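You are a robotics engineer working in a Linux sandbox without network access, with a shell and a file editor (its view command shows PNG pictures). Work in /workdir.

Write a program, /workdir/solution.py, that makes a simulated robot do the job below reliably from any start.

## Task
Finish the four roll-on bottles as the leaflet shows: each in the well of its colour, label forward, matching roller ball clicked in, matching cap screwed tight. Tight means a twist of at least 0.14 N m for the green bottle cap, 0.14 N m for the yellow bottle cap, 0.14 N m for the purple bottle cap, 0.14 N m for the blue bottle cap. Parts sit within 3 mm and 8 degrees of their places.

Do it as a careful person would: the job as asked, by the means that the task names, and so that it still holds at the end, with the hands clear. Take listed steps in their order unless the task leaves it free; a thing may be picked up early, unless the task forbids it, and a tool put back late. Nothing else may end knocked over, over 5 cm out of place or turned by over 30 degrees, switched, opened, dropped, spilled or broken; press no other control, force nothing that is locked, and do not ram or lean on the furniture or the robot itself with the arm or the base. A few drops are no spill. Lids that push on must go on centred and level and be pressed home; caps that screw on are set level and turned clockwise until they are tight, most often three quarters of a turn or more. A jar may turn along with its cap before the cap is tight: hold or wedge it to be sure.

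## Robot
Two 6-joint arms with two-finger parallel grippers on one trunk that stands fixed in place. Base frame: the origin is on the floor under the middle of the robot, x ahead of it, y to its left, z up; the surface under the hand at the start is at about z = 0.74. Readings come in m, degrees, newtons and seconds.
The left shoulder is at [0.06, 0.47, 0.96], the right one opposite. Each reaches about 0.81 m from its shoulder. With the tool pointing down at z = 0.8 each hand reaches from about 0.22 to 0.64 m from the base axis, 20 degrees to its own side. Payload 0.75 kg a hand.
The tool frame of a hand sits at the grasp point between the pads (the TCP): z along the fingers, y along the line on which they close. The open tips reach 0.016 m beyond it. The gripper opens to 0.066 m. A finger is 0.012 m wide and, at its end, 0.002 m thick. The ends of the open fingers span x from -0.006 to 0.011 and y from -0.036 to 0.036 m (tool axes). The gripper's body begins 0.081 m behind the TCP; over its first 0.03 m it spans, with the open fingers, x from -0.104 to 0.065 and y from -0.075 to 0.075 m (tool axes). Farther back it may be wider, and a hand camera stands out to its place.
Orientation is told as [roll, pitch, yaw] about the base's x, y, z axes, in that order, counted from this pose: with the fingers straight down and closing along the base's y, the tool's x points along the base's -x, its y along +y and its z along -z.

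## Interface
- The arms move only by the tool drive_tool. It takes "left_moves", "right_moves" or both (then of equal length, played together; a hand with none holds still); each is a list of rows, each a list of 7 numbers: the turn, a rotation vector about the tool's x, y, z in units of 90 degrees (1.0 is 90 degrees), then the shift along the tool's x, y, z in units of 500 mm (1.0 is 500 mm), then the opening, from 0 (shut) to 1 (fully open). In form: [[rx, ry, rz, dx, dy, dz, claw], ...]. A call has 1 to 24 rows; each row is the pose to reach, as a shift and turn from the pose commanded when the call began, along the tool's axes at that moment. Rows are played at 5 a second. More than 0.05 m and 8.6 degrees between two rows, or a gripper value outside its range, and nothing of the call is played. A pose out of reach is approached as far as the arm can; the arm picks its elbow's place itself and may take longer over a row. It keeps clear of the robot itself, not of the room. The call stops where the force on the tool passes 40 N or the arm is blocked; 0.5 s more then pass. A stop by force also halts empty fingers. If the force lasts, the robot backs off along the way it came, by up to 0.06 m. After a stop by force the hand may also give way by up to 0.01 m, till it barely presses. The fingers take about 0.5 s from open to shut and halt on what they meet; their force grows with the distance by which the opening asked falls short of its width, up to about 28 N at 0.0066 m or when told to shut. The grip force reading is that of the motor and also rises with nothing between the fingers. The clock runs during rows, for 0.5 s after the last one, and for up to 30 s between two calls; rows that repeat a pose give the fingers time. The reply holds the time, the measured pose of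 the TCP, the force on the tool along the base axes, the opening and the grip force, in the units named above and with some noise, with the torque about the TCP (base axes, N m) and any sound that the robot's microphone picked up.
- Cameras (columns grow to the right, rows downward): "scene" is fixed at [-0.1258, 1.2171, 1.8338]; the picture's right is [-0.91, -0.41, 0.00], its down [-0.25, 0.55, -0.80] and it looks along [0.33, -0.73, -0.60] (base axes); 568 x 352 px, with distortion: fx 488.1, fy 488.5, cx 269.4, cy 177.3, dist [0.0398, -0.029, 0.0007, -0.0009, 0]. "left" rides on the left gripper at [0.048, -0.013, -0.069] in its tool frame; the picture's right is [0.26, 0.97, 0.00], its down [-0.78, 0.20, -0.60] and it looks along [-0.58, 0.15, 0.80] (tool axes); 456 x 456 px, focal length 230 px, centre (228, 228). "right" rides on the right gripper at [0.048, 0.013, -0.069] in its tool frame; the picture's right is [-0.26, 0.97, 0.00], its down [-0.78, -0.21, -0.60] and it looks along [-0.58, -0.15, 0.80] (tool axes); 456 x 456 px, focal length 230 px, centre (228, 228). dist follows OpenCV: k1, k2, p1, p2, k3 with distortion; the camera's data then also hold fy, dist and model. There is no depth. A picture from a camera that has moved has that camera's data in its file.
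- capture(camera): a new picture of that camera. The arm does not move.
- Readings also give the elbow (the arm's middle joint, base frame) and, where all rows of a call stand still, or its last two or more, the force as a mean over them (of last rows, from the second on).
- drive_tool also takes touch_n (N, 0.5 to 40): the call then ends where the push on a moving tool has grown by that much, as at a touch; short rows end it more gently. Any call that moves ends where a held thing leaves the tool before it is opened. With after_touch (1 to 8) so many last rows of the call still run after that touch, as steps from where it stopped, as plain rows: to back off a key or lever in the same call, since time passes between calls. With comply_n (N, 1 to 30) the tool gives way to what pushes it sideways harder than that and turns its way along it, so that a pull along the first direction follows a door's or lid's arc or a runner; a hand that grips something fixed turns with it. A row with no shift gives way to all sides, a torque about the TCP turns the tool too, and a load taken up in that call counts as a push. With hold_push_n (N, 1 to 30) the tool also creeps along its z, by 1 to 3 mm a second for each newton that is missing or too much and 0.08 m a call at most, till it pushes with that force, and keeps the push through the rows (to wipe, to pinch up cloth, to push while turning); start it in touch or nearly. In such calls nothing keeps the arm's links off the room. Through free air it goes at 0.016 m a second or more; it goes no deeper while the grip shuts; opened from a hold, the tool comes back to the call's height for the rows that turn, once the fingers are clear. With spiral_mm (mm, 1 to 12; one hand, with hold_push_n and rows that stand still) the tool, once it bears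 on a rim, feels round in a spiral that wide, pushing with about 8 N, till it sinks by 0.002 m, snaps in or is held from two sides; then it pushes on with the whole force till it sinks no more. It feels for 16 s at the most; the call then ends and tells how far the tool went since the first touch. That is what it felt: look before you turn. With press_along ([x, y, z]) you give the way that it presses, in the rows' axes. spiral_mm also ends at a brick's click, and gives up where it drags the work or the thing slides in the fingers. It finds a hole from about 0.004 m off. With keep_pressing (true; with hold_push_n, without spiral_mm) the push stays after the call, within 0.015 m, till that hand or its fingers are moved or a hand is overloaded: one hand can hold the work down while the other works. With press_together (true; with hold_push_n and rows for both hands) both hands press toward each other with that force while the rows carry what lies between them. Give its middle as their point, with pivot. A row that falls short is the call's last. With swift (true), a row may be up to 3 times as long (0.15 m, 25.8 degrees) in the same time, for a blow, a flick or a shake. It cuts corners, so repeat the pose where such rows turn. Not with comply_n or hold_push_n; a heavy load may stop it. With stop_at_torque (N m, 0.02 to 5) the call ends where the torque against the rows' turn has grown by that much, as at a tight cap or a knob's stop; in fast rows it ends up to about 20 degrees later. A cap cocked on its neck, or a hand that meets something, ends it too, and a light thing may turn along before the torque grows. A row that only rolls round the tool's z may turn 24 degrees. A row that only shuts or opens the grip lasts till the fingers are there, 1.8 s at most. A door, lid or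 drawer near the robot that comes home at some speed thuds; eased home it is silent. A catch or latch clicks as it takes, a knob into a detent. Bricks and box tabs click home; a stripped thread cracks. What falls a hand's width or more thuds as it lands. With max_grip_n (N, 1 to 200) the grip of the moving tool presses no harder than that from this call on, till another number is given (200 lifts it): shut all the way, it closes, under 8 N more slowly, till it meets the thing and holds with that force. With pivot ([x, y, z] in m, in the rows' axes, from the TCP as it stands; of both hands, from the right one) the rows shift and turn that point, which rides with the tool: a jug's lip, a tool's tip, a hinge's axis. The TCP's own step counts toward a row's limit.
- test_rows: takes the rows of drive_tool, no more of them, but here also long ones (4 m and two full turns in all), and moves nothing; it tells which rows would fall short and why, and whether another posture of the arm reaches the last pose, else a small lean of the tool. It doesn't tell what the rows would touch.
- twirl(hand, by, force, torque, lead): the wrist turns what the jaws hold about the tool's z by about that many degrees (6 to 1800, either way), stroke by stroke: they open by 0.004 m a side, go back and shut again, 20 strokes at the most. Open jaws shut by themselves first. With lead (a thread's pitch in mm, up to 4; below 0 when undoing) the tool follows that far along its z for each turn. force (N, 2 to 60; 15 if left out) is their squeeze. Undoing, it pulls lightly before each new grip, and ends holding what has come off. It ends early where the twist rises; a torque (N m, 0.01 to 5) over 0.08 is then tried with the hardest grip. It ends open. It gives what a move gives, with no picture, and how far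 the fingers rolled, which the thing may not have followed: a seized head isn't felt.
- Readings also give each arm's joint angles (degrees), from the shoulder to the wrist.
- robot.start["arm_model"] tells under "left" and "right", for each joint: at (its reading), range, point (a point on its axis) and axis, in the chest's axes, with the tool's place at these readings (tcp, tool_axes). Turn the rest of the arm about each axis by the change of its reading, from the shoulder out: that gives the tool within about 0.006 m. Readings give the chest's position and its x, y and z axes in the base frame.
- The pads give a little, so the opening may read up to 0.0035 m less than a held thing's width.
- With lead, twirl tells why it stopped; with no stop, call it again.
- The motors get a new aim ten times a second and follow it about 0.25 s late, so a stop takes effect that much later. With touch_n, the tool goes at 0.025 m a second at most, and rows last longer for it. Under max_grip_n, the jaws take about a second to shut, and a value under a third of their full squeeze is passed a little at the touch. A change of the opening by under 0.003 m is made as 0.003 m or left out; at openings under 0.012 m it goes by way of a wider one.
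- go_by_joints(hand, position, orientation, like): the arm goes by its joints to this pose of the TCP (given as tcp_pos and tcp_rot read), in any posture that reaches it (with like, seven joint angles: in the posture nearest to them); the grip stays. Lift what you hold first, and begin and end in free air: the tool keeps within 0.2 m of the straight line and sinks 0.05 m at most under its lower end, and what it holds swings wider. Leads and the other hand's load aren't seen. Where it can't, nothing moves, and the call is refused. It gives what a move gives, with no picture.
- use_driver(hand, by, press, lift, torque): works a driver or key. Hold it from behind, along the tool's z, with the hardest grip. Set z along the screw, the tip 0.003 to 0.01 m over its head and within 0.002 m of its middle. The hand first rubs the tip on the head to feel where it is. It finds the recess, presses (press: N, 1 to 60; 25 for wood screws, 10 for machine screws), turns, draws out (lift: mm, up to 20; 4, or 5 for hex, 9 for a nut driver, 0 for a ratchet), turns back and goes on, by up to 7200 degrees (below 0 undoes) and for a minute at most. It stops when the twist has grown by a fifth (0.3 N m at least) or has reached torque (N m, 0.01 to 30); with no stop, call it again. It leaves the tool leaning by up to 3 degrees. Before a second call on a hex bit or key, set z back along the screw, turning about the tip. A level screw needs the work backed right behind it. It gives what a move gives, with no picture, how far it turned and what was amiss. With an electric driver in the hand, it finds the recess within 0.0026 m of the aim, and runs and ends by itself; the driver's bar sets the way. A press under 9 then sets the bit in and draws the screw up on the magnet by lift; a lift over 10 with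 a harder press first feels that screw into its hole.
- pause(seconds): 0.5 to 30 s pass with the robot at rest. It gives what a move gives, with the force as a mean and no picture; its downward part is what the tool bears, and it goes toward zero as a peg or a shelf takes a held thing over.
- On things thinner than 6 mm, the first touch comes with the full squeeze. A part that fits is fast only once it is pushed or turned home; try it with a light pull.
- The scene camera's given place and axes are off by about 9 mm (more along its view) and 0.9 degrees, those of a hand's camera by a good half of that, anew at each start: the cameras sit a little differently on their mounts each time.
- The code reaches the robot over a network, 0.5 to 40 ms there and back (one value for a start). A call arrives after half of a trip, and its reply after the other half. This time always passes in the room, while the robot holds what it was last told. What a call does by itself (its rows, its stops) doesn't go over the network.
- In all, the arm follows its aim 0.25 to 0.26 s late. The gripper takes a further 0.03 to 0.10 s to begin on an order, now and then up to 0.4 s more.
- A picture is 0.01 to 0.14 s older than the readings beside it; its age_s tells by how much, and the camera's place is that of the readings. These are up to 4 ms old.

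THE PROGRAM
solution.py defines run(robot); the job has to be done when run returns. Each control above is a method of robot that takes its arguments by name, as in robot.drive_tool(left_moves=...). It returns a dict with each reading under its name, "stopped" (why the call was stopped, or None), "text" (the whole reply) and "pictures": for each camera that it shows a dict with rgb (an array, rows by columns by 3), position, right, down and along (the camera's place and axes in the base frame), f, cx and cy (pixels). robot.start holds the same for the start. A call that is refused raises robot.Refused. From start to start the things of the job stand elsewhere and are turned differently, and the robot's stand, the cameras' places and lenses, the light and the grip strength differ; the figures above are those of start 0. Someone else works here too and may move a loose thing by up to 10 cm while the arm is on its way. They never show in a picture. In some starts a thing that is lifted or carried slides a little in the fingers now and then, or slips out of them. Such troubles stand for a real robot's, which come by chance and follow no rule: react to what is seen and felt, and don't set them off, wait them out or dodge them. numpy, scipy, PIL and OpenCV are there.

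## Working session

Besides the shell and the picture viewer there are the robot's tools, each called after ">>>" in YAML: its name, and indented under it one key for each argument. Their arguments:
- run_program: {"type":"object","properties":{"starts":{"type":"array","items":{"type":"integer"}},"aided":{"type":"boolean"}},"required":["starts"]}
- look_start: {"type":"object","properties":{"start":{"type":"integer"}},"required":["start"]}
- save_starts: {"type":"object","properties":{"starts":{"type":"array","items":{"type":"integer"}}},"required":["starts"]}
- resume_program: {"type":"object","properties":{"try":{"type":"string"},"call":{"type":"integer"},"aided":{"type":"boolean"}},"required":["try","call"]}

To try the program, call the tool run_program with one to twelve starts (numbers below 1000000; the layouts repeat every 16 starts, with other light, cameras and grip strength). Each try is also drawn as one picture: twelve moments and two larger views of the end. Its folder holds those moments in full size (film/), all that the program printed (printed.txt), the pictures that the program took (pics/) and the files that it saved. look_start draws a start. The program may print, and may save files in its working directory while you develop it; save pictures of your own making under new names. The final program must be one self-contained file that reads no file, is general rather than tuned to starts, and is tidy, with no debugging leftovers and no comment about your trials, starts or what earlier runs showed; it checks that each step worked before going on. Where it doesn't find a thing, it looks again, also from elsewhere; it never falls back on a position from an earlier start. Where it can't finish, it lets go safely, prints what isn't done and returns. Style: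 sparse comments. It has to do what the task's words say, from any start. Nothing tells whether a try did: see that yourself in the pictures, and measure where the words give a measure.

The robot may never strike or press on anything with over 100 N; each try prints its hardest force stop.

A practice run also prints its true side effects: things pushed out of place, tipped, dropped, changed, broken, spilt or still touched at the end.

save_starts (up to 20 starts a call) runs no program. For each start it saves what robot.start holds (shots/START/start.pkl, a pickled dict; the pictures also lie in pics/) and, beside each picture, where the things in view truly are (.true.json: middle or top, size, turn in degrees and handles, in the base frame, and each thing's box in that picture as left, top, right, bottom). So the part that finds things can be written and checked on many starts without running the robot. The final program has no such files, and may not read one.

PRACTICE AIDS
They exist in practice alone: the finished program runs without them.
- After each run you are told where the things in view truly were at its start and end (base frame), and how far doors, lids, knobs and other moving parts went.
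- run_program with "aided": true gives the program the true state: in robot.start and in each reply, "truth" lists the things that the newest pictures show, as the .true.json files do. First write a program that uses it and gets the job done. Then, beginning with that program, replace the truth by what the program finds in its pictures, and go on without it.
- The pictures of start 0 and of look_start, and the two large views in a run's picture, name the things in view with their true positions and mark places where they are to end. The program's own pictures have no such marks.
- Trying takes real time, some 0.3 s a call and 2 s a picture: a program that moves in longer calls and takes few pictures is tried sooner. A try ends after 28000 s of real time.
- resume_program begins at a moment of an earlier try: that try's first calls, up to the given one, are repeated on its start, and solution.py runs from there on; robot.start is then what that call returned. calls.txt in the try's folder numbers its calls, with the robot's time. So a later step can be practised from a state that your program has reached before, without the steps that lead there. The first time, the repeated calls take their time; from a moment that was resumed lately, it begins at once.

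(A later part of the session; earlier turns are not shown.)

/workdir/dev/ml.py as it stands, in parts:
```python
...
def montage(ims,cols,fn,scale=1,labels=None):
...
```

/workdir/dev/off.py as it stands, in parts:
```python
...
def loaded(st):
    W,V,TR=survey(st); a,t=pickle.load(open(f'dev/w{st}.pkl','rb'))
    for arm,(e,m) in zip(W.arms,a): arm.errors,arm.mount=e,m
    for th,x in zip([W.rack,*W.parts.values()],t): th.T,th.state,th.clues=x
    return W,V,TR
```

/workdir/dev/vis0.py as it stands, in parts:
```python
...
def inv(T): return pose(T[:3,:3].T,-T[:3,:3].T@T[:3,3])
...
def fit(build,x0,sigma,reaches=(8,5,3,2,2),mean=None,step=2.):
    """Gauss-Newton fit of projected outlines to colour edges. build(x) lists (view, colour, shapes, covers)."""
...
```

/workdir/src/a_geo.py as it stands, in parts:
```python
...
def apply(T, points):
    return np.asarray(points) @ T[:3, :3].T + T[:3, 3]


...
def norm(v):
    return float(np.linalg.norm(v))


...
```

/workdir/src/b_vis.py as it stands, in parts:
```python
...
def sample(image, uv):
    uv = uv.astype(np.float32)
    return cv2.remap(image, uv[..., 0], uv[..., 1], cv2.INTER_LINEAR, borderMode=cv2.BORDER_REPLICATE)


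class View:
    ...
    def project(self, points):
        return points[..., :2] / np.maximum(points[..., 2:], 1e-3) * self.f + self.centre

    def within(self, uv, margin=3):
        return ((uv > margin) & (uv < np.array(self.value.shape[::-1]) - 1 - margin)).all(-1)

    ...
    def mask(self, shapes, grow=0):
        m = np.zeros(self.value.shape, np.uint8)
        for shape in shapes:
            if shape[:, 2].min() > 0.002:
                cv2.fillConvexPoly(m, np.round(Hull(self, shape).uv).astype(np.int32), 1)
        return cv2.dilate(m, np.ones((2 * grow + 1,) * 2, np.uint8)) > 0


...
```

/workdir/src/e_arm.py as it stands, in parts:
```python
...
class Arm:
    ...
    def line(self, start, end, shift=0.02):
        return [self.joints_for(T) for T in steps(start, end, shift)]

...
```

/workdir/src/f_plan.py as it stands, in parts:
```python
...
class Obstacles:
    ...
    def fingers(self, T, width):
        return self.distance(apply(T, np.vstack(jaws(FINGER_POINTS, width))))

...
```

```bash
cd /workdir && cat src/e_arm.py src/f_plan.py dev/off.py dev/ml.py
```

```text
# ---------------------------------------------------------------- an arm

OPEN = 0.066
ROW_SHIFT, ROW_TURN = 0.046, 8.2 * DEG
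FRICTION = np.radians([0.1, 0.3, 0.45, 0.15, 0.18, 0.12])


def camera_pose(picture):
    axes = np.column_stack([picture['right'], picture['down'], picture['along']])
    return pose(Rotation.from_matrix(axes).as_matrix(), picture['position'])


def between(A, B, share):
    return A @ twist(untwist(inv(A) @ B) * share)


def steps(A, B, shift, spin=ROW_TURN):
    x = untwist(inv(A) @ B)
    count = int(np.ceil(max(norm(x[:3]) / shift, norm(x[3:]) / spin, 1e-6)))
    return [A @ twist(x * k / count) for k in range(1, count + 1)]


class Arm:
    """Moves in true poses: it allows for the errors of its readings and for its soft, rubbing joints."""

    def __init__(self, robot, side):
        self.robot, self.side = robot, side
        self.shoulder = np.array(robot.start['chest position']) + [0.06, 0.47 * SIDES[side], 0]
        self.errors, self.mount = np.zeros(len(ARM_ERRORS)), MOUNTS[side]
        self.note(robot.start)
        self.told_mount = inv(self.read) @ camera_pose(robot.start['pictures'][side])
        self.aim, self.goal, self.in_step = self.read, self.joints, False
        self.way, self.trim, self.opening = np.zeros(6), np.zeros(6), OPEN
        self.held = self.grasp = None

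    def note(self, reply):
        self.reply = reply
        R = Rotation.from_euler('xyz', reply[f'{self.side}_tcp_rot'], degrees=True).as_matrix() @ DOWN
        self.read = pose(R, reply[f'{self.side}_tcp_pos'])
        self.joints = backward(self.shoulder, self.read)
        self.width = reply[f'{self.side}_gripper_width']
        self.force = np.array(reply[f'{self.side}_ft_force'])
        self.torque = np.array(reply[f'{self.side}_wrist_torque'])

    def tool_at(self, joints, extra=0):
        e = self.errors + extra
        return shifted(twist(e[6:12]) @ forward(np.zeros(3), joints + e[:6])[0] @ twist(e[12:]), self.shoulder)

    def joints_for(self, T):
        e = self.errors
        return backward(np.zeros(3), inv(twist(e[6:12])) @ shifted(T, -self.shoulder) @ inv(twist(e[12:]))) - e[:6]

    @property
    def tool(self):
        return self.tool_at(self.joints)

    def order(self, joints):
        """The pose to command so that the joints come to rest at these angles."""
        T, elbow = forward(np.zeros(3), joints)
        wrist, out = T[:3, 3] - T[:3, 2] * HAND, rot_z(joints[0])[:, 0]
        beyond = (1.25 * (wrist - elbow) + 0.072 * T[:3, 2]) @ out
        load = np.array([0, beyond + 2 * elbow @ out, beyond, 0, 0, 0])
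        lag = self.way * (FRICTION + [0, 0.65 * DEG * abs(load[1]), 0, 0, 0, 0])
        return forward(self.shoulder, joints - load * np.radians([0, 1.45, 1.2, 0, 0, 0]) + lag + self.trim)[0]

    def play(self, aims, **options):
        """Commands the poses one a row; returns whether all were played."""
        while aims:
            rows, turned, last = [], 0., self.aim
            for aim in aims[:24]:
                turned += norm(untwist(inv(last) @ aim)[3:])
                if turned > 170 * DEG:
                    break
                x, last = untwist(inv(self.aim) @ aim), aim
                rows.append([*map(float, x[3:] / (np.pi / 2)), *map(float, x[:3] / 0.5), self.opening / OPEN])
            self.note(self.robot.drive_tool(**{f'{self.side}_moves': rows}, **options))
            self.aim, aims = last, aims[len(rows):]
            if self.reply['stopped'] or 'hold_push_n' in options:
                self.lose_step()
                return not self.reply['stopped']
        return True

    def lose_step(self):
        """The robot has changed the commanded pose; it is guessed until the next free move resets it."""
        self.goal, self.trim, self.way = self.joints, np.zeros(6), np.zeros(6)
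        self.aim, self.in_step = self.order(self.joints), False

    def regain_step(self, joints=None):
        self.goal = self.goal if joints is None else joints
        aim = self.order(self.goal)
        angles = np.insert(self.goal / DEG, 2, 0) * np.where([1, 0, 0, 0, 1, 0, 1], -SIDES[self.side], 1)
        rpy = Rotation.from_matrix(aim[:3, :3] @ DOWN).as_euler('xyz', degrees=True)
        self.note(self.robot.go_by_joints(hand=self.side, position=aim[:3, 3].tolist(), orientation=rpy.tolist(),
                                          like=angles.tolist()))
        self.aim, self.in_step = aim, True

    def follow(self, path, shift=ROW_SHIFT, rest=1, **options):
        """Moves through a list of joint angles, with rows of at most shift."""
        aims = [self.aim]
        for joints in path:
            change = joints - self.goal
            self.way = np.where(abs(change) > 0.05 * DEG, np.sign(change), self.way)
            self.goal = joints
            aims += steps(aims[-1], self.order(joints), shift)
        return self.play(aims[1:] + aims[-1:] * rest, **options)

    def line(self, start, end, shift=0.02):
        return [self.joints_for(T) for T in steps(start, end, shift)]

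    def move(self, T, speed=0.1, rest=1, learn=False, **options):
        """Moves straight to T; with learn, later moves make up for what it then lacks."""
        done = self.follow(self.line(self.tool_at(self.goal), T, speed / 5), min(ROW_SHIFT, 0.4 * speed), rest, **options)
        if learn and done:
            self.trim = np.clip(self.trim + 0.8 * (self.goal - self.joints), -3 * DEG, 3 * DEG)
        return done

    def open_to(self, width, rest=3, **options):
        self.opening = float(np.clip(width, 0, OPEN))
        self.play([self.aim] * rest, **options)

    def look(self):
        picture = self.robot.capture(camera=self.side)['pictures'][self.side]
        self.joints = backward(self.shoulder, camera_pose(picture) @ inv(self.told_mount))
        view = View(picture, self, self.joints, self.width)
        if self.held:
            self.held.T = view.tool @ self.grasp
        return view


# ---------------------------------------------------------------- room to move

CELL, MAP_CORNER, MAP_SIZE = 0.005, np.array([0.2, -0.55]), (130, 220)
LOWEST = np.radians([-120, -90, 24, -160, 17, -166])
HIGHEST = np.radians([120, 66, 160, 160, 120, 166])


def shell(x, y, z, step):
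    """Points on the faces of a box (mm)."""
    ticks = [np.linspace(a, b, int(np.ceil((b - a) / step)) + 1) for a, b in (x, y, z)]
    points = np.stack(np.meshgrid(*ticks), -1).reshape(-1, 3)
    return points[((points == points.min(0)) | (points == points.max(0))).any(1)] * MM


HAND_POINTS = np.vstack([shell([-25, 25], [-75, 75], [-105, -75], 25), shell([25, 66], [-24, 24], [-92, -60], 16),
                         shell([-110, -30], [-26, 26], [-135, -95], 27), shell([-32, 32], [-32, 32], [-235, -105], 33)])
FINGER_POINTS = np.vstack([np.linspace(a, b, 8) for a, b in (([-5, 0, 16], [-27, 5, -53]), ([10, 0, 16], [20, 4, -36]),
                                                             ([-5, 2, 16], [-27, 27, -53]), ([10, 2, 16], [20, 26, -36]),
                                                             ([3, 2, 16], [-3, 27, -45]))]
                          + [shell([-27, 25], [5, 27], [-72, -45], 27) / MM]) * MM
PLATFORM = (pose(None, [0, 0, 0.6]), np.array([0.19, 0.7, 0.235]))


def bounds(T, shape):
    return T @ pose(None, (shape.max(0) + shape.min(0)) / 2), (shape.max(0) - shape.min(0)) / 2


class Room:
    """What stands on the table besides the job's things: tall boards, and a map of low things."""

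    def __init__(self, world, views):
        cells = np.stack(np.meshgrid(*map(np.arange, MAP_SIZE), indexing='ij'), -1) * CELL + MAP_CORNER
        grid = np.dstack([cells, np.full(MAP_SIZE, TABLE)])
        odd, seen = np.zeros(MAP_SIZE), np.zeros(MAP_SIZE)
        for view in views:
            camera = view.camera
            back, points = inv(camera), apply(inv(camera), grid)
            uv = view.project(points)
            own = [apply(back @ thing.T, shape) for thing in world.known() for shape in BODIES[thing.kind]]
            hidden = view.mask(view.fingers() + own, 4).astype(np.float32)
            weight = (points[..., 2] > 0.02) * view.within(uv) * (sample(hidden, uv) < 0.1)
            weight = weight * ramp((camera[2, 3] - TABLE) / np.linalg.norm(points, axis=-1), 0.3, 0.55)
            u, v = view.wood - np.clip(view.wood - WOOD, -0.1, 0.1) * 0.7
            foreign = np.maximum(ramp(u - view.u, 0.1, 0.2), ramp(abs(view.v - v), 0.3, 0.45))
            foreign = np.maximum(foreign, ramp(view.value, 45, 25))
            odd, seen = odd + weight * sample(foreign.astype(np.float32), uv), seen + weight
        taken = ((odd > 0.6 * seen) & (seen > 0.1)).astype(np.uint8)
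        taken = cv2.morphologyEx(cv2.morphologyEx(taken, cv2.MORPH_OPEN, np.ones((2, 2))), cv2.MORPH_CLOSE, np.ones((3, 3)))
        for thing in world.known():
            corners = apply(thing.T, np.vstack(BODIES[thing.kind]))[:, :2]
            outline_cells = cv2.convexHull(np.round((corners - MAP_CORNER) / CELL).astype(np.int32)[:, ::-1].copy())
            cv2.fillConvexPoly(taken, outline_cells, 0)
            cv2.polylines(taken, [outline_cells], True, 0, 5)
        self.places = np.array([thing.place[:2] for thing in world.known()])
        taken[cells[..., 0] < self.places[:, 0].min()] = 0
        self.gap = cv2.distanceTransform(1 - taken, cv2.DIST_L2, 5) * CELL - CELL
        self.boxes = [PLATFORM]
        wide = cv2.morphologyEx(taken * (cells[..., 0] > 0.5), cv2.MORPH_OPEN, np.ones((3, 25)), borderValue=0)
        count, labels = cv2.connectedComponents(wide)
        for k in range(1, count):
            front = cells[labels == k][:, 0].min()
            ys = cells[(labels == k) & (cells[..., 0] < front + 0.04)][:, 1]
            board = box([0, 150], [ys.min() / MM - 10, ys.max() / MM + 10], [0, 280])
            self.boxes.append(bounds(pose(rot_y(12 * DEG), [front - 0.005, 0, TABLE]), board))


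class Obstacles:
    """Distances to the room and to all known things but those left out."""

    def __init__(self, world, without=()):
        boxes = world.room.boxes + [bounds(thing.T, shape) for thing in world.known()
                                    if thing not in without and thing.state != 'held'
                                    for shape in ([np.vstack(BODIES['roller'])] if thing.kind == 'roller'
                                                  else BODIES[thing.kind])]
        backs = np.array([inv(T) for T, _ in boxes])
        self.turns, self.shifts = backs[:, :3, :3].reshape(-1, 3).T, backs[:, :3, 3].ravel()
        self.halves = np.concatenate([half for _, half in boxes])
        self.gap = world.room.gap

    def distance(self, points):
        d = (abs(points @ self.turns + self.shifts) - self.halves).reshape(len(points), -1, 3)
        outside = np.maximum(d, 0)
        squared = np.einsum('pbk,pbk->pb', outside, outside).min()
        nearest = np.sqrt(squared) if squared else d.max(2).min()
        i, j = np.clip(((points[:, :2] - MAP_CORNER) / CELL + 0.5).astype(int), 0, np.array(MAP_SIZE) - 1).T
        return min(nearest, np.maximum(self.gap[i, j], points[:, 2] - TABLE - 0.058).min())

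    def body(self, T):
        points = apply(T, HAND_POINTS)
        return min(self.distance(points), points[:, 2].min() - TABLE)

    def fingers(self, T, width):
        return self.distance(apply(T, np.vstack(jaws(FINGER_POINTS, width))))

    def cost(self, T, width):
        """How cramped the hand is at T: 0 if free, infinite if it would touch."""
        body = self.body(T)
        fingers = self.fingers(T, width) if body > 0.005 else 0
        if body < 0.005 or fingers < 0.0015:
            return np.inf
        return 3 * ramp(body, 0.022, 0.005) ** 2 + 3 * ramp(fingers, 0.01, 0.0015) ** 2


def strain(joints):
    """How awkward a posture is: 0 if easy, infinite if out of reach."""
    if (joints < LOWEST).any() or (joints > HIGHEST).any():
        return np.inf
    q = joints / DEG
    return float(2 * ramp(q[2], 55, 24) ** 2 + 2 * ramp(q[4], 38, 17) ** 2 + ramp(abs(q[3]), 95, 160)
                 + ramp(q[4], 105, 120) + 0.5 * ramp(abs(q[5]), 130, 166) + ramp(q[2], 140, 160))


def posture_cost(arm, T, rise=0.05):
    """The strain at T and where the hand hovers above it."""
    low = arm.joints_for(T)
    cost = strain(low)
    if cost < np.inf:
        high = arm.joints_for(shifted(T, rise * UP))
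        cost = max(cost, 0.7 * strain(high)) if abs(high - low).max() < 35 * DEG else np.inf
    return cost


def cheapest(options, first, second, tries=60):
    """The option with the least sum of two costs, as (cost, option); the second cost is slow to find."""
    best = (np.inf, None)
    ranked = sorted(((first(option), k) for k, option in enumerate(options)))
    for cost, k in ranked[:tries]:
        if cost >= best[0]:
            break
        cost += second(options[k])
        if cost < best[0]:
            best = (cost, options[k])
    return best


def joint_line(arm, start, end):
    count = int(np.ceil(abs(end - start).max() / (4 * DEG))) + 1
    dense = [start + (end - start) * k / count for k in range(count + 1)]
    poses = [forward(arm.shoulder, q)[0] for q in dense]
    rows = [max(norm(x[:3]) / ROW_SHIFT, norm(x[3:]) / ROW_TURN) for x in
            (untwist(inv(A) @ B) for A, B in zip(poses, poses[1:]))]
    count = int(np.ceil(max(rows) * count * 1.1)) or 1
    return [start + (end - start) * k / count for k in range(1, count + 1)]


def route(arm, obstacles, T):
    """Legs of joint angles that take the hand, and what it holds, to T by way of free air."""
    here, start, end = arm.tool_at(arm.goal), arm.goal, arm.joints_for(T)
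    load = apply(arm.grasp, np.vstack(BODIES[arm.held.kind])[::3]) if arm.held else np.zeros((1, 3))

    def room(joints):
        P = arm.tool_at(joints)
        tips = min(obstacles.fingers(P, arm.width), obstacles.distance(apply(P, load)), P[2, 3] - TABLE - 0.02)
        return min(obstacles.body(P), tips)

    best = (-np.inf, None)
    for height, inward in ((0, 0), (0.86, 0), (0.89, 0), (0.92, 0), (0.96, 0), (0.92, 0.08), (0.98, 0.12)):
        tops = [shifted(P, UP * max(0, height - P[2, 3])) for P in (here, T)]
        up, down = arm.line(here, tops[0]), arm.line(T, tops[1])
        if any((q < LOWEST - 6 * DEG).any() or (q > HIGHEST + 5 * DEG).any() for q in up[1:] + down[1:]):
            continue
        a, b = up[-1], down[-1]
        middle = (a + b) / 2 + np.array([0, -2.5, 2.5, 0, 0, 0]) * inward
        across = joint_line(arm, a, middle) + joint_line(arm, middle, b) if inward else joint_line(arm, a, b)
        limit = min(0.022, room(a) - 0.002, room(b) - 0.002)
        worst = min(room(q) for q in across)
        legs = [leg for leg, used in ((up, abs(a - start).max() > DEG), (across, True),
                                      (down[-2::-1] + [end], abs(b - end).max() > 1e-3)) if used]
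        worst -= 0.5 * max(0, -min(map(room, up[1:] + down[1:] + [a])))
        if worst > best[0]:
            best = (worst, legs)
        if worst >= max(limit, 0.012):
            break
    if best[0] < 0.002:
        raise Trouble('no free way for the arm')
    return best[1]


def viewpoint(arms, obstacles, spot, wish=None, distance=0.15):
    """An arm and a tool pose from which the camera sees the spot; wish rates the direction to the camera."""
    options = []
    for arm, yaw, lean, far in itertools.product(arms, np.arange(0, 360, 20) * DEG, np.radians([-10, 5, 20, 35]),
                                                 (distance, 1.4 * distance)):
        R = facing(yaw, lean)
        sight = R @ unit([-0.36, 0, 0.93])
        T = pose(R, spot - sight * far - R @ arm.mount[:3, 3])
        options.append((arm, T, (wish(-sight) if wish else 0) + (far - distance) * 15))
    _, best = cheapest(options, lambda o: posture_cost(*o[:2], 0.02) + o[2] + 0.3 * abs(o[0].joints_for(o[1]) - o[0].goal).max(),
                       lambda o: obstacles.cost(shifted(o[1], -0.012 * UP), OPEN))
    if best is None:
        raise Trouble('no place to look from')
    return best[:2]


import pickle,sys,glob,time,json
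sys.path.insert(0,'/workdir/dev')
from ml import montage
for f in sorted(glob.glob('/workdir/src/[a-y]_*.py')): exec(compile(open(f).read(),f,'exec'))
np.set_printoptions(precision=2,suppress=True,linewidth=220)
def draw(view,shapes,col=(255,0,0),im=None,k=3):
    if im is None: im=cv2.resize(view.rgb.astype('u1'),None,fx=k,fy=k,interpolation=cv2.INTER_CUBIC)
    for X in shapes:
        if X[:,2].min()>.002: cv2.polylines(im,[np.round(((Hull(view,X).uv+.5)*k-.5)*16).astype(np.int32)],True,col,1,cv2.LINE_AA,4)
    return im
NAME={'bottle':'%s roll-on bottle','cap':'%s bottle cap','roller':'%s roller ball insert'}
def tname(t): return 'bottle rack' if t.kind=='rack' else NAME[t.kind]%t.colour
STARTS=[0,1,2,3,5,6,7,9,10,12,14,15]
def told(p): return pose(Rotation.from_matrix(np.column_stack([p['right'],p['down'],p['along']])).as_matrix(),p['position'])
class FakeArm:
    def __init__(s,side,start):
        s.side=side; s.shoulder=np.array([.06,.47*SIDES[side],.96]); s.mount=MOUNTS[side]; s.errors=np.zeros(18)
        rd=pose(Rotation.from_euler('xyz',start[side+'_tcp_rot'],degrees=True).as_matrix()@DOWN,start[side+'_tcp_pos']); s.told=inv(rd)@told(start['pictures'][side])
    def tool_at(s,q,extra=0):
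        e=s.errors+extra
        return shifted(twist(e[6:12])@forward(np.zeros(3),q+e[:6])[0]@twist(e[12:]),s.shoulder)
    def view(a,p): return View(p,a,backward(a.shoulder,told(p)@inv(a.told)))
def survey(st):
    L=pickle.load(open(f'runs/007_start{st}/log.pkl','rb')); start=L.pop()['start']; TR={t['name']:t for l in L for t in l['cap']['truth']}
    arms=[FakeArm(s,start) for s in SIDES]; V=[]
    for a in arms:
        v=[a.view(l['cap']['pictures'][a.side]) for l in L if l['side']==a.side]; a.mount,g=find_mount(v,a.side); V+=v
    return World(arms),V,TR
def loaded(st):
    W,V,TR=survey(st); a,t=pickle.load(open(f'dev/w{st}.pkl','rb'))
    for arm,(e,m) in zip(W.arms,a): arm.errors,arm.mount=e,m
    for th,x in zip([W.rack,*W.parts.values()],t): th.T,th.state,th.clues=x
    return W,V,TR
import pickle, numpy as np, cv2, sys
def montage(ims,cols,fn,scale=1,labels=None):
    out=[]
    for k,im in enumerate(ims):
        im=np.ascontiguousarray(im)
        if scale!=1: im=cv2.resize(im,None,fx=scale,fy=scale,interpolation=cv2.INTER_CUBIC)
        else: im=im.copy()
        cv2.putText(im,str(labels[k] if labels else k),(3,14),0,0.45,(255,255,0),1)
        out.append(im)
    h=max(i.shape[0] for i in out); w=max(i.shape[1] for i in out)
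    out=[np.pad(i,((0,h-i.shape[0]),(0,w-i.shape[1]),(0,0))) for i in out]
    while len(out)%cols: out.append(np.zeros_like(out[0]))
    cv2.imwrite(fn,np.vstack([np.hstack(out[r:r+cols]) for r in range(0,len(out),cols)])[...,::-1])
if __name__=='__main__':
    L=pickle.load(open(sys.argv[1]+'/log.pkl','rb'))
    ims=[list(l['cap']['pictures'].values())[0]['rgb'][::-1,::-1] for l in L]
    montage(ims,5,'v/a.png',0.85,[f"{i} {l['tag']}" for i,l in enumerate(L)])
```

```bash
cd /workdir && cat dev/e4.py dev/t13.py; ls runs/007_start0 shots shots/* | head -60; cat runs/007_start0/calls.txt | head -20; cat shots/0/pics/*scene*.true.json 2>/dev/null | head -80
```

```text
SURVEY=[(.30,.28,.94,0,-10),(.43,.29,.93,10,10),(.41,.13,.93,80,0),(.43,.08,.93,0,15),(.36,.12,.93,0,50),(.29,.04,.94,0,0),(.42,.22,.93,-90,10),(.47,.20,.93,-100,45),(.47,.22,.93,-165,-10)]
def glide(a,q):
    s=a.side; cur=ik(s,a.cp,a.cR)
    for n in range(1,80):
        P=[pose(*fk(s,cur+(q-cur)*i/n)[::-1]) for i in range(n+1)]; st=[untwist(inv(x)@y) for x,y in zip(P,P[1:])]
        if max(np.linalg.norm(x[:3]) for x in st)<.047 and max(np.linalg.norm(x[3:]) for x in st)<.14: break
    P=P[1:]+[P[-1]]*2
    while P:
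        C=pose(a.cR,a.cp); rows=[untwist(inv(C)@x) for x in P[:18]]
        r=a.robot.drive_tool(**{s+'_moves':[[*map(float,x[3:]/(np.pi/2)),*map(float,x[:3]/.5),a.g] for x in rows]}); a.take(r)
        if r['stopped']: print(r['text'])
        a.cR,a.cp=P[:18][-1][:3,:3],P[:18][-1][:3,3]; P=P[18:]
def run(robot):
    A={s:Arm(robot,s) for s in SG}
    park=lambda s:(np.array([.27,-.45*SG[s],1.02]),rpy2R([0,0,0]))
    for s in SG: A[s].jump(*park(s))
    for s in SG:
        a=A[s]; o=-SG[s]
        for x,y,z,yaw,tilt in SURVEY:
            q=ik(s,np.array([x,y*o,z]),rpy2R([0,-tilt,yaw*o])); glide(a,q); a.look('survey')
            if abs(q6(s,a.q)-q).max()>.06: print('off',np.degrees(q6(s,a.q)-q))
        glide(a,ik(s,*park(s)))
    LOG.append(dict(tag='start',start={k:v for k,v in robot.start.items()}))
    savelog()
exec(open('dev/off.py').read())
for st in [int(x) for x in sys.argv[1:]] or STARTS:
    W,V,TR=survey(st); t0=time.time()
    W.rough_calibration(V); t1=time.time()
    W.discover(V,[W.rack,*W.parts.values()]); t2=time.time(); W.calibrate(V); t3=time.time()
    for t in W.known():
        for v in V: W.read_clues(v,t)
    K=W.known(); P=np.array([t.place[:2] for t in K]); Q=np.array([TR[tname(t)]['centre'][:2] for t in K]); c=P.mean(0); ok=np.linalg.norm(P-Q,axis=1)<.02
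    A=np.zeros((len(K),2,3)); A[:,0,0]=A[:,1,1]=1; A[:,0,2]=-(P-c)[:,1]; A[:,1,2]=(P-c)[:,0]; x=np.linalg.lstsq(A[ok].reshape(-1,3),(Q-P)[ok].ravel(),rcond=None)[0]; E=(Q-P-A@x)*1e3
    print(st,'t %.1f %.1f %.1f %.1f'%(t1-t0,t2-t1,t3-t2,time.time()-t3),'gauge',x*[1e3,1e3,57.3],'rms %.2f'%np.sqrt((E[ok]**2).mean()),'lost',[(str(t),round(t.support,1)) for t in W.parts.values() if t.state=='lost'])
    print('   ',' '.join('%s%s:%.1f,%.1f,%d%s'%((t.colour or'r')[0],t.kind[0],t.support,np.linalg.norm(e),round(wrap(t.yaw/DEG+x[2]/DEG-TR[tname(t)]['yaw'],180 if t.kind=='cap' else 360)),',%.1f'%certainty(t) if t.kind in('cap','bottle') else '') for t,e in zip(K,E)))
    pickle.dump(([(a.errors,a.mount) for a in W.arms],[(t.T,t.state,t.clues) for t in [W.rack,*W.parts.values()]]),open(f'dev/w{st}.pkl','wb'))
runs/007_start0:
calls.txt
film
film.png
log.pkl
pics
printed.txt
solution.py

shots:
0
1
10
11
12
13
14
15
2
3
4
5
6
7
8
9

shots/0:
pics
start.pkl

shots/1:
pics
start.pkl

shots/10:
pics
start.pkl

shots/11:
pics
start.pkl

shots/12:
pics
start.pkl

shots/13:
pics
start.pkl

shots/14:
pics
start.pkl

shots/15:
pics
start.pkl

shots/2:
1 1.6 s go_by_joints
2 3.3 s go_by_joints
3 5.2 s drive_tool
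4 5.2 s capture
5 6.8 s drive_tool
6 6.8 s capture
7 9.7 s drive_tool
8 9.7 s capture
9 12.8 s drive_tool
10 12.8 s capture
11 15.0 s drive_tool
12 15.0 s capture
13 17.7 s drive_tool
14 17.7 s capture
15 21.1 s drive_tool
16 21.1 s capture
17 23.0 s drive_tool
18 23.0 s capture
19 26.1 s drive_tool
20 26.1 s capture
{"time_s": 0.0, "things": [{"name": "bottle rack", "centre": [0.466, 0.049, 0.756], "size": [0.236, 0.076, 0.032], "yaw": -91.0, "tilt": 0, "foot_top_z": [0.74, 0.772], "box": [234, 166, 285, 217]}, {"name": "green roll-on bottle", "centre": [0.382, 0.087, 0.777], "size": [0.03, 0.03, 0.074], "yaw": -26.0, "tilt": 0, "foot_top_z": [0.74, 0.814], "box": [271, 187, 284, 210]}, {"name": "yellow roll-on bottle", "centre": [0.431, -0.139, 0.777], "size": [0.03, 0.03, 0.074], "yaw": 155.0, "tilt": 0, "foot_top_z": [0.74, 0.814], "box": [285, 149, 296, 169]}, {"name": "purple roll-on bottle", "centre": [0.322, 0.28, 0.777], "size": [0.03, 0.03, 0.074], "yaw": 37.0, "tilt": 0, "foot_top_z": [0.74, 0.814], "box": [264, 230, 275, 254]}, {"name": "blue roll-on bottle", "centre": [0.558, 0.153, 0.777], "size": [0.03, 0.03, 0.074], "yaw": -100.0, "tilt": 0, "foot_top_z": [0.74, 0.814], "box": [215, 185, 228, 208]}, {"name": "green roller ball insert", "centre": [0.571, -0.195, 0.748], "size": [0.018, 0.018, 0.023], "yaw": -18.0, "tilt": 95, "foot_top_z": [0.737, 0.76], "box": [260, 145, 266, 150]}, {"name": "green bottle cap", "centre": [0.509, -0.134, 0.752], "size": [0.025, 0.025, 0.033], "yaw": 77.0, "tilt": 90, "foot_top_z": [0.74, 0.765], "box": [265, 155, 276, 165]}, {"name": "yellow roller ball insert", "centre": [0.309, -0.077, 0.749], "size": [0.018, 0.018, 0.023], "yaw": -117.0, "tilt": 95, "foot_top_z": [0.739, 0.758], "box": [312, 180, 318, 185]}, {"name": "yellow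 bottle cap", "centre": [0.308, 0.012, 0.752], "size": [0.025, 0.025, 0.033], "yaw": 50.0, "tilt": 90, "foot_top_z": [0.74, 0.765], "box": [300, 192, 312, 202]}, {"name": "purple roller ball insert", "centre": [0.37, 0.171, 0.749], "size": [0.018, 0.018, 0.023], "yaw": -48.0, "tilt": 95, "foot_top_z": [0.739, 0.758], "box": [268, 218, 274, 224]}, {"name": "purple bottle cap", "centre": [0.331, -0.264, 0.752], "size": [0.025, 0.025, 0.033], "yaw": -41.0, "tilt": 90, "foot_top_z": [0.74, 0.765]}, {"name": "blue roller ball insert", "centre": [0.497, 0.268, 0.748], "size": [0.018, 0.018, 0.023], "yaw": -138.0, "tilt": 95, "foot_top_z": [0.737, 0.76], "box": [218, 225, 224, 232]}, {"name": "blue bottle cap", "centre": [0.563, -0.267, 0.752], "size": [0.025, 0.025, 0.033], "yaw": 157.0, "tilt": 90, "foot_top_z": [0.74, 0.765], "box": [268, 134, 274, 143]}, {"name": "roller holder", "centre": [0.575, 0.01, 0.746], "size": [0.172, 0.032, 0.012], "yaw": -90.0, "tilt": 0, "foot_top_z": [0.74, 0.752], "box": [223, 162, 253, 194]}, {"name": "brass collar", "centre": [0.435, -0.335, 0.747], "size": [0.058, 0.058, 0.015], "yaw": -90.0, "tilt": 0, "foot_top_z": [0.74, 0.755], "box": [301, 133, 307, 142]}, {"name": "warmer chimney", "centre": [0.34, -0.37, 0.767], "size": [0.058, 0.058, 0.055], "yaw": -90.0, "tilt": 0, "foot_top_z": [0.74, 0.795]}]}
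```

View /workdir/start0/pics/000_scene.png

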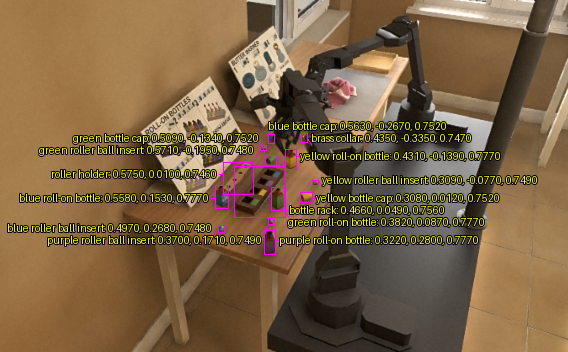

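```bash
cd /workdir && cat > dev/t19.py <<'E'
exec(open('dev/off.py').read())
L=pickle.load(open('runs/007_start0/log.pkl','rb')); L.pop()
ims=[l['cap']['pictures'][l['side']]['rgb'][::-1,::-1] for l in L[:9]]
montage(ims,3,'v/a.png',1.0)
E
python3 dev/t19.py; cat dev/top.py | head -30; cat dev/truth.py | head
```

```text
import json,glob,numpy as np,cv2,sys
sys.path.insert(0,'dev')
from ml import montage
col={'green':(0,170,0),'yellow':(220,190,0),'purple':(150,0,200),'blue':(0,90,255)}
ims=[]
for i in range(16):
    d={}
    for f in glob.glob(f'shots/{i}/pics/*.true.json'):
        j=json.load(open(f)); j=j if isinstance(j,list) else j.get('things',j.get('truth'))
        for t in j: d[t['name']]=t
    k=480; im=np.full((260,480,3),235,'u1')
    P=lambda x,y:(int(240-y*k),int(260-(x-.2)*k))
    for sy in(.47,-.47): cv2.circle(im,P(.06,sy),int(.59*k),(200,200,200),1)
    for n,t in d.items():
        c=col.get(n.split()[0],(90,90,90)); x,y=t['centre'][:2]; a=np.radians(t['yaw']); u=np.array([np.cos(a),np.sin(a)]); v=np.array([-u[1],u[0]])
        if 'cap' in n: cv2.circle(im,P(x,y),8,c,-1)
        elif 'insert' in n: cv2.circle(im,P(x,y),4,c,-1)
        else:
            s=t['size']; pts=np.array([P(*(np.array([x,y])+u*s[0]/2*a_+v*s[1]/2*b_)) for a_,b_ in((1,1),(1,-1),(-1,-1),(-1,1))]); cv2.polylines(im,[pts],True,c,2 if 'bottle' in n else 1)
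    ims.append(im)
montage(ims,4,'v/a.png')
import json,glob
for i in range(16):
    d={}
    for f in glob.glob(f'shots/{i}/pics/*.true.json'):
        for t in json.load(open(f))['things']: d[t['name']]=t
    print('---',i)
    for n in sorted(d,key=lambda n:n.split()[::-1]):
        t=d[n]; print(f"  {n:28s}",t['centre'],t['size'],t['yaw'],t['tilt'],t['foot_top_z'],{k:v for k,v in t.items() if k not in('name','centre','size','yaw','tilt','foot_top_z','box')} or '')
```

View /workdir/v/a.png

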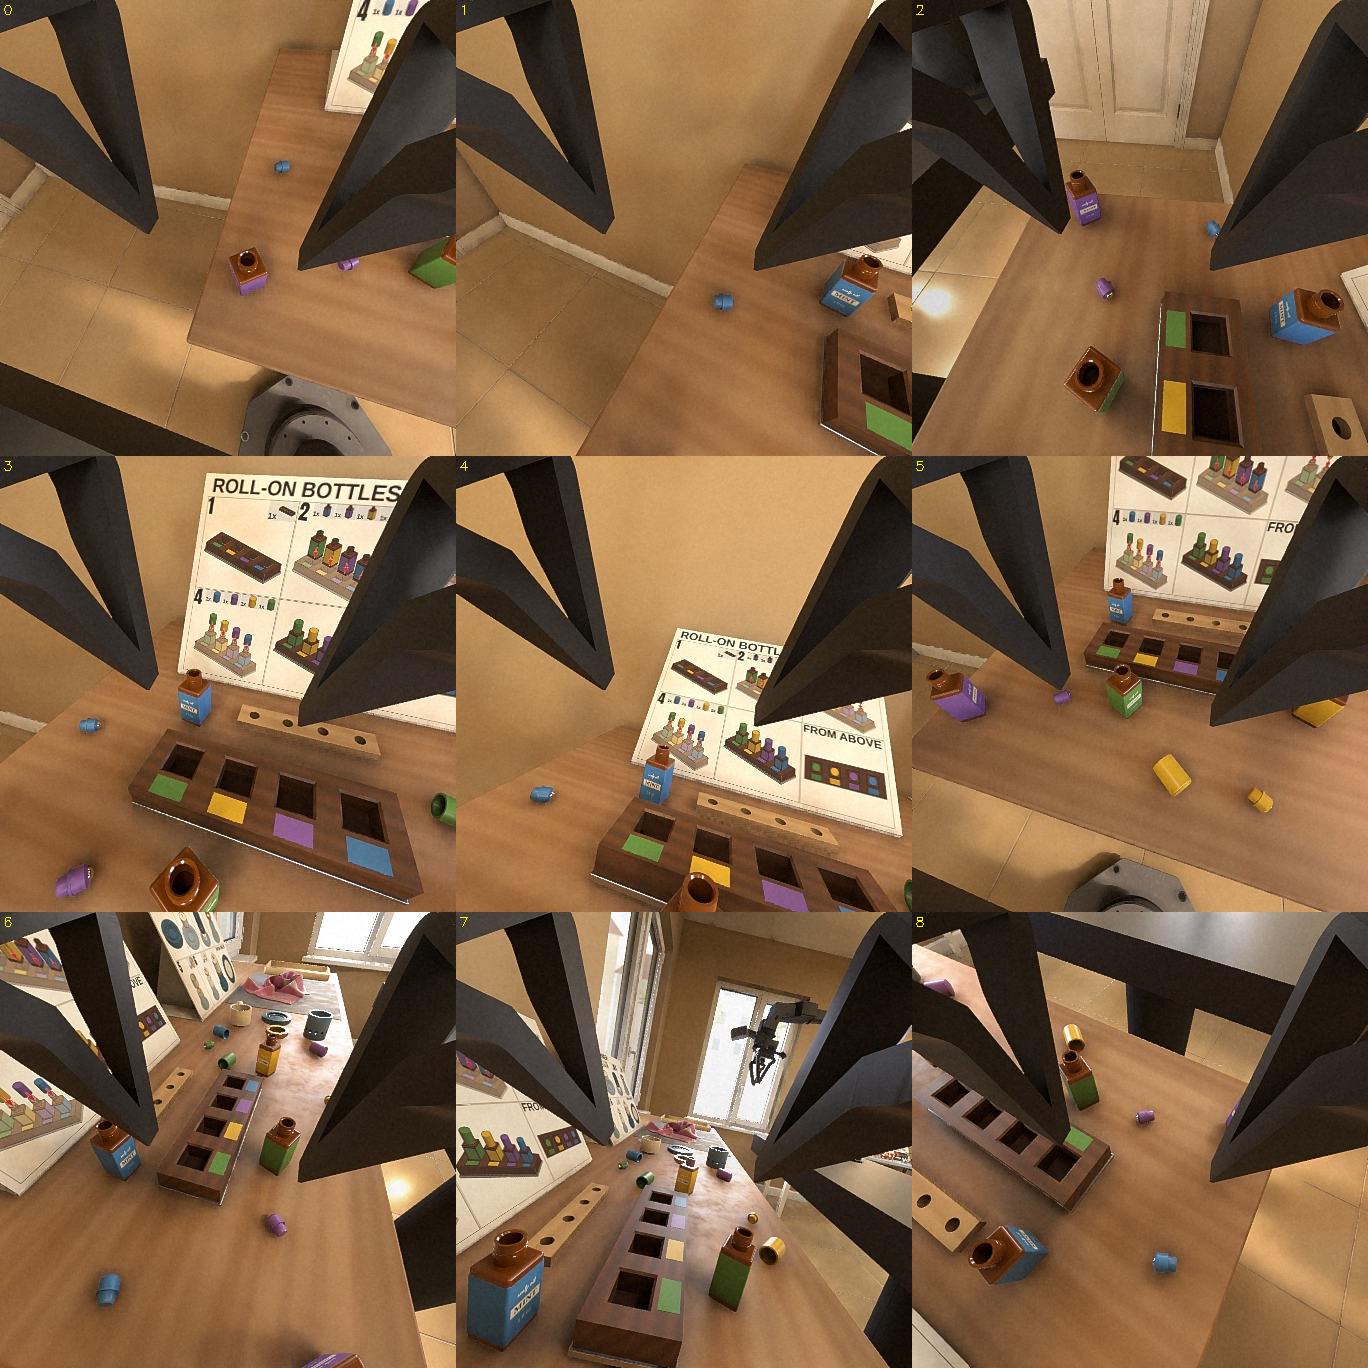

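```bash
cd /workdir && python3 dev/top.py
```

```text
(no output)
```

View /workdir/v/a.png

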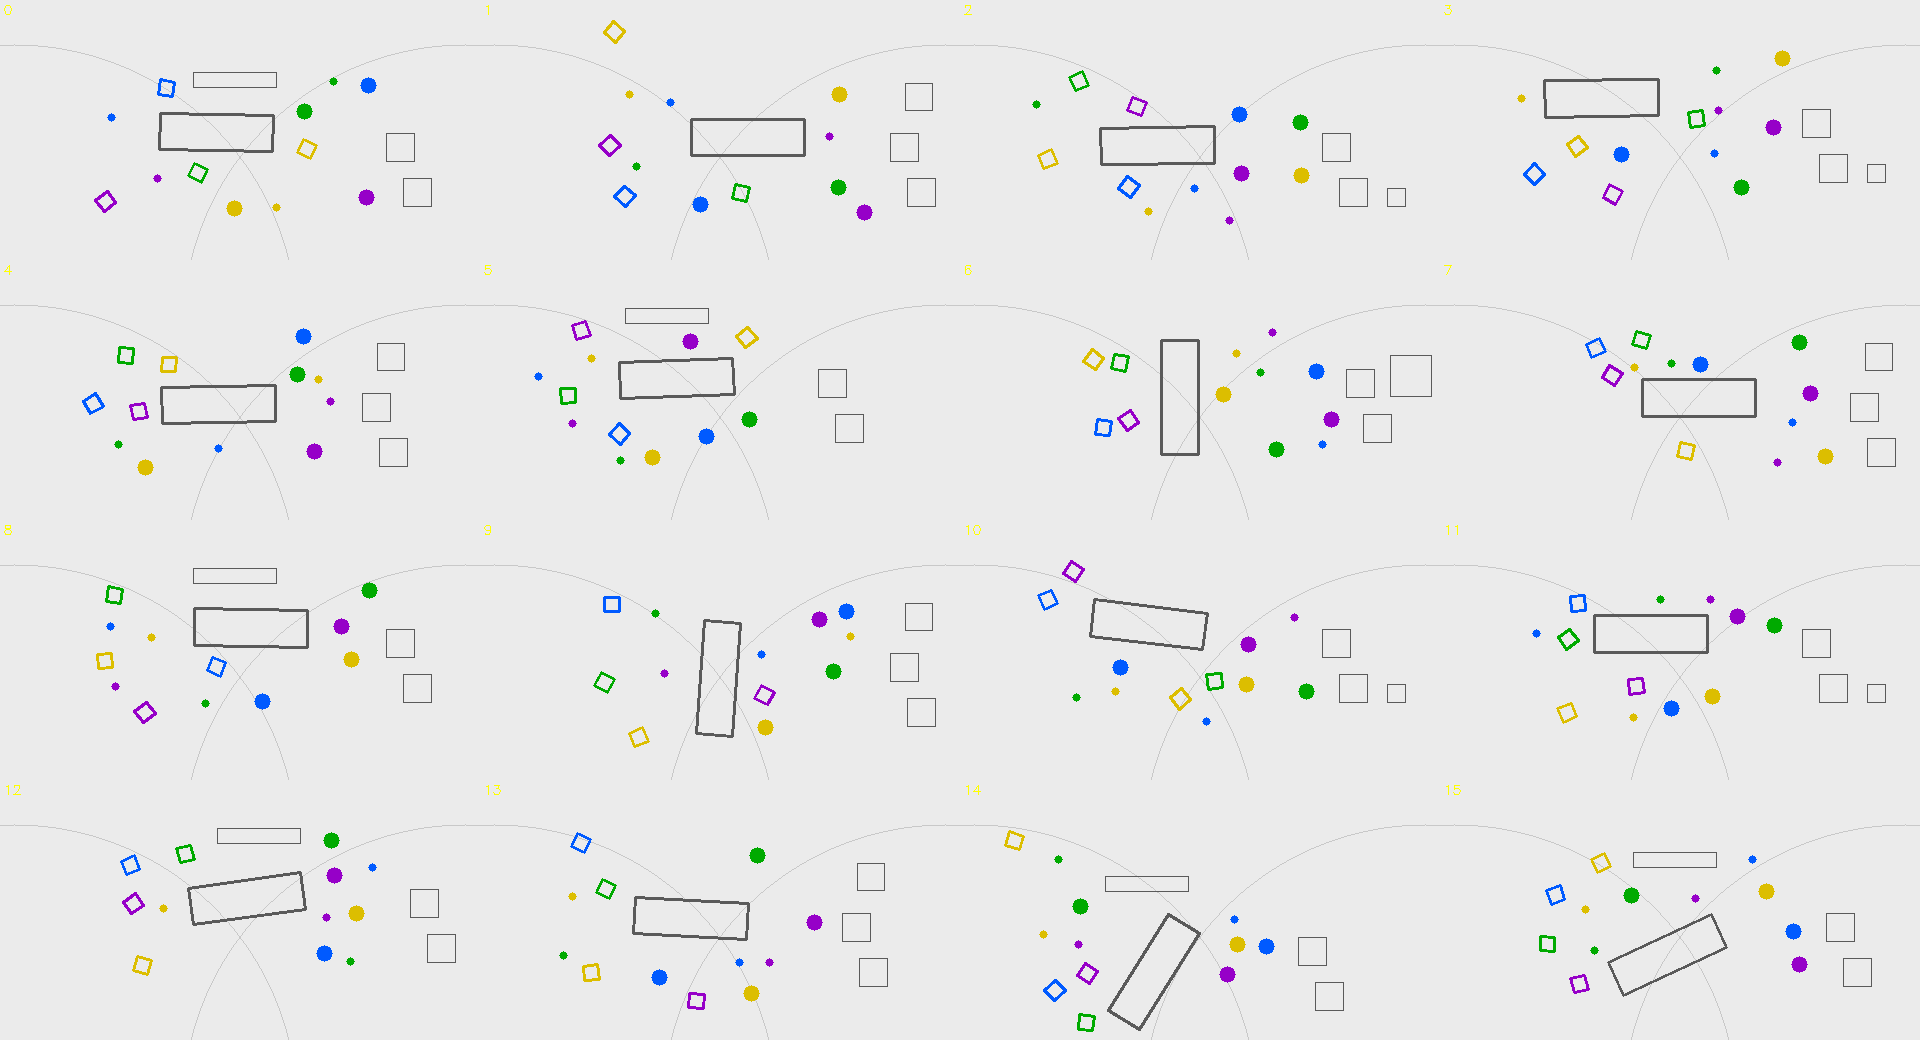

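```bash
cd /workdir && ls runs/007_start0/pics | head -12; cat runs/007_start0/pics/$(ls runs/007_start0/pics | grep json | sed -n 5p) | head -30; du -sh runs/007_start0/* ; df -h /workdir | tail -1; cat runs/007_start0/printed.txt | head; python3 - <<'E'
import pickle
s=pickle.load(open('shots/0/start.pkl','rb'))
print(s['arm_model']['left'])
print(s.keys())
print(s['text'][:1500])
E
```

```text
000_left.json
000_left.png
000_right.json
000_right.png
000_scene.json
000_scene.png
005_left.json
005_left.png
007_left.json
007_left.png
009_left.json
009_left.png
{"position": [0.3669, 0.2672, 0.9839], "right": [-0.413, 0.9103, -0.0272], "down": [0.6336, 0.3087, 0.7094], "along": [0.6542, 0.2758, -0.7042], "f": 230.4, "cx": 228.0, "cy": 228.0, "age_s": 0.028}4.0K	runs/007_start0/calls.txt
2.9M	runs/007_start0/film
1.4M	runs/007_start0/film.png
13M	runs/007_start0/log.pkl
6.5M	runs/007_start0/pics
0	runs/007_start0/printed.txt
16K	runs/007_start0/solution.py
/dev/vda        252G  2.0G   80G   3% /
{'at': [50.14, 6.38, 0.01, 82.07, -0.03, 92.44, 49.95], 'range': [[-175.0, 175.0], [-104.0, 70.0], [0.0, 0.0], [2.0, 178.0], [-175.0, 175.0], [-105.0, 126.0], [-175.0, 175.0]], 'point': [[0.06, 0.47, -0.048], [0.06, 0.47, 0.0], [0.06, 0.47, 0.0], [0.1193, 0.399, 0.2915], [0.2474, 0.2455, 0.2969], [0.3115, 0.1688, 0.2996], [0.3105, 0.1701, 0.1949]], 'axis': [[0.0, 0.0, -1.0], [0.7676, 0.641, 0.0], [0.0, 0.0, 0.0], [0.7676, 0.641, 0.0], [-0.6407, 0.7673, -0.027], [0.7676, 0.641, 0.0005], [0.0096, -0.0122, 0.9999]], 'slides': [False, False, False, False, False, False, False], 'tcp': [0.3097, 0.1712, 0.0999], 'tool_axes': [[-1.0, 0.0023, 0.0089], [0.0025, 0.9999, 0.0122], [-0.0088, 0.0122, -0.9999]]}
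dict_keys(['stopped', 'text', 'time_s', 'left_tcp_pos', 'left_tcp_rot', 'left_ft_force', 'left_wrist_torque', 'left_gripper_width', 'left_grasp_force', 'left_joint angles', 'left_elbow', 'right_tcp_pos', 'right_tcp_rot', 'right_ft_force', 'right_wrist_torque', 'right_gripper_width', 'right_grasp_force', 'right_joint angles', 'right_elbow', 'chest position', 'chest axes', 'pictures', 'arm_model'])
time_s: 0.0
left_tcp_pos: [0.3098, 0.1712, 1.06]
left_tcp_rot: [0.7, 0.5, -0.1]
left_ft_force: [0.4, -0.6, -0.5]
left_wrist_torque: [-0.07, 0.03, 0.0]
left_gripper_width: 0.0659
left_grasp_force: 0.0
left_joint angles: [50.1, 6.4, 0.0, 82.1, 0.0, 92.4, 50.0]
left_elbow: [0.1192, 0.3991, 1.2521]
right_tcp_pos: [0.3391, -0.0953, 0.9819]
right_tcp_rot: [-0.7, 0.5, 0.3]
right_ft_force: [-0.5, -0.2, 0.1]
right_wrist_torque: [0.0, 0.0, 0.02]
right_gripper_width: 0.0659
right_grasp_force: 0.1
right_joint angles: [53.3, 23.0, 0.0, 73.0, 0.0, 84.9, 53.0]
right_elbow: [0.1631, -0.3321, 1.2131]
chest position: [0.0002, -0.0001, 0.96]
chest axes: [[1.0, 0.0, 0.0], [0.0, 1.0, 0.0], [0.0, 0.0, 1.0]]
```

```bash
cd /workdir && cat > dev/t20.py <<'E'
exec(open('dev/off.py').read())
ims=[]
for st in (0,2,9):
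    W,V,TR=loaded(st)
    X,Y=np.meshgrid(np.arange(-60,60,.125),np.arange(40,-40,-.125))
    P=np.dstack([X,Y,np.full_like(X,RACK_TOP)])*MM
    c=[]
    for v in V:
        f=W.fit(v,W.rack)
        if not f or f.good<.7: continue
        eye=inv(f.T)[:3,3]; uv=v.project(apply(f.T,P))
        hid=sample(v.mask(v.fingers(),2).astype('f4'),uv)
        ok=(v.within(uv)&(hid<.5)).mean()
        c.append((-ok*eye[2]/norm(eye)**2,eye,sample(v.rgb,uv)))
    c.sort(key=lambda a:a[0])
    for s,eye,im in c[:2]:
        im=(np.clip(im/110,0,1)**.7*255).astype('u1'); print(st,eye)
        for y in (-10,0,10,20,30): cv2.line(im,(0,int((40-y)*8)),(15,int((40-y)*8)),(0,255,255),1); cv2.line(im,(470,int((40-y)*8)),(490,int((40-y)*8)),(0,255,255),1)
        for x in (-27.5,27.5):
            cv2.rectangle(im,(int((60+x-17.5)*8),int((40-6-17.5)*8)),(int((60+x+17.5)*8),int((40-6+17.5)*8)),(0,255,0),1) if x>0 else 0
        ims.append(im)
montage(ims,2,'v/a.png',.75)
E
python3 dev/t20.py
```

```text
0 [-0.01 -0.11  0.23]
0 [ 0.11 -0.1   0.24]
2 [ 0.02 -0.08  0.24]
2 [ 0.   -0.02  0.25]
9 [ 0.16 -0.02  0.25]
9 [0.17 0.04 0.26]
```

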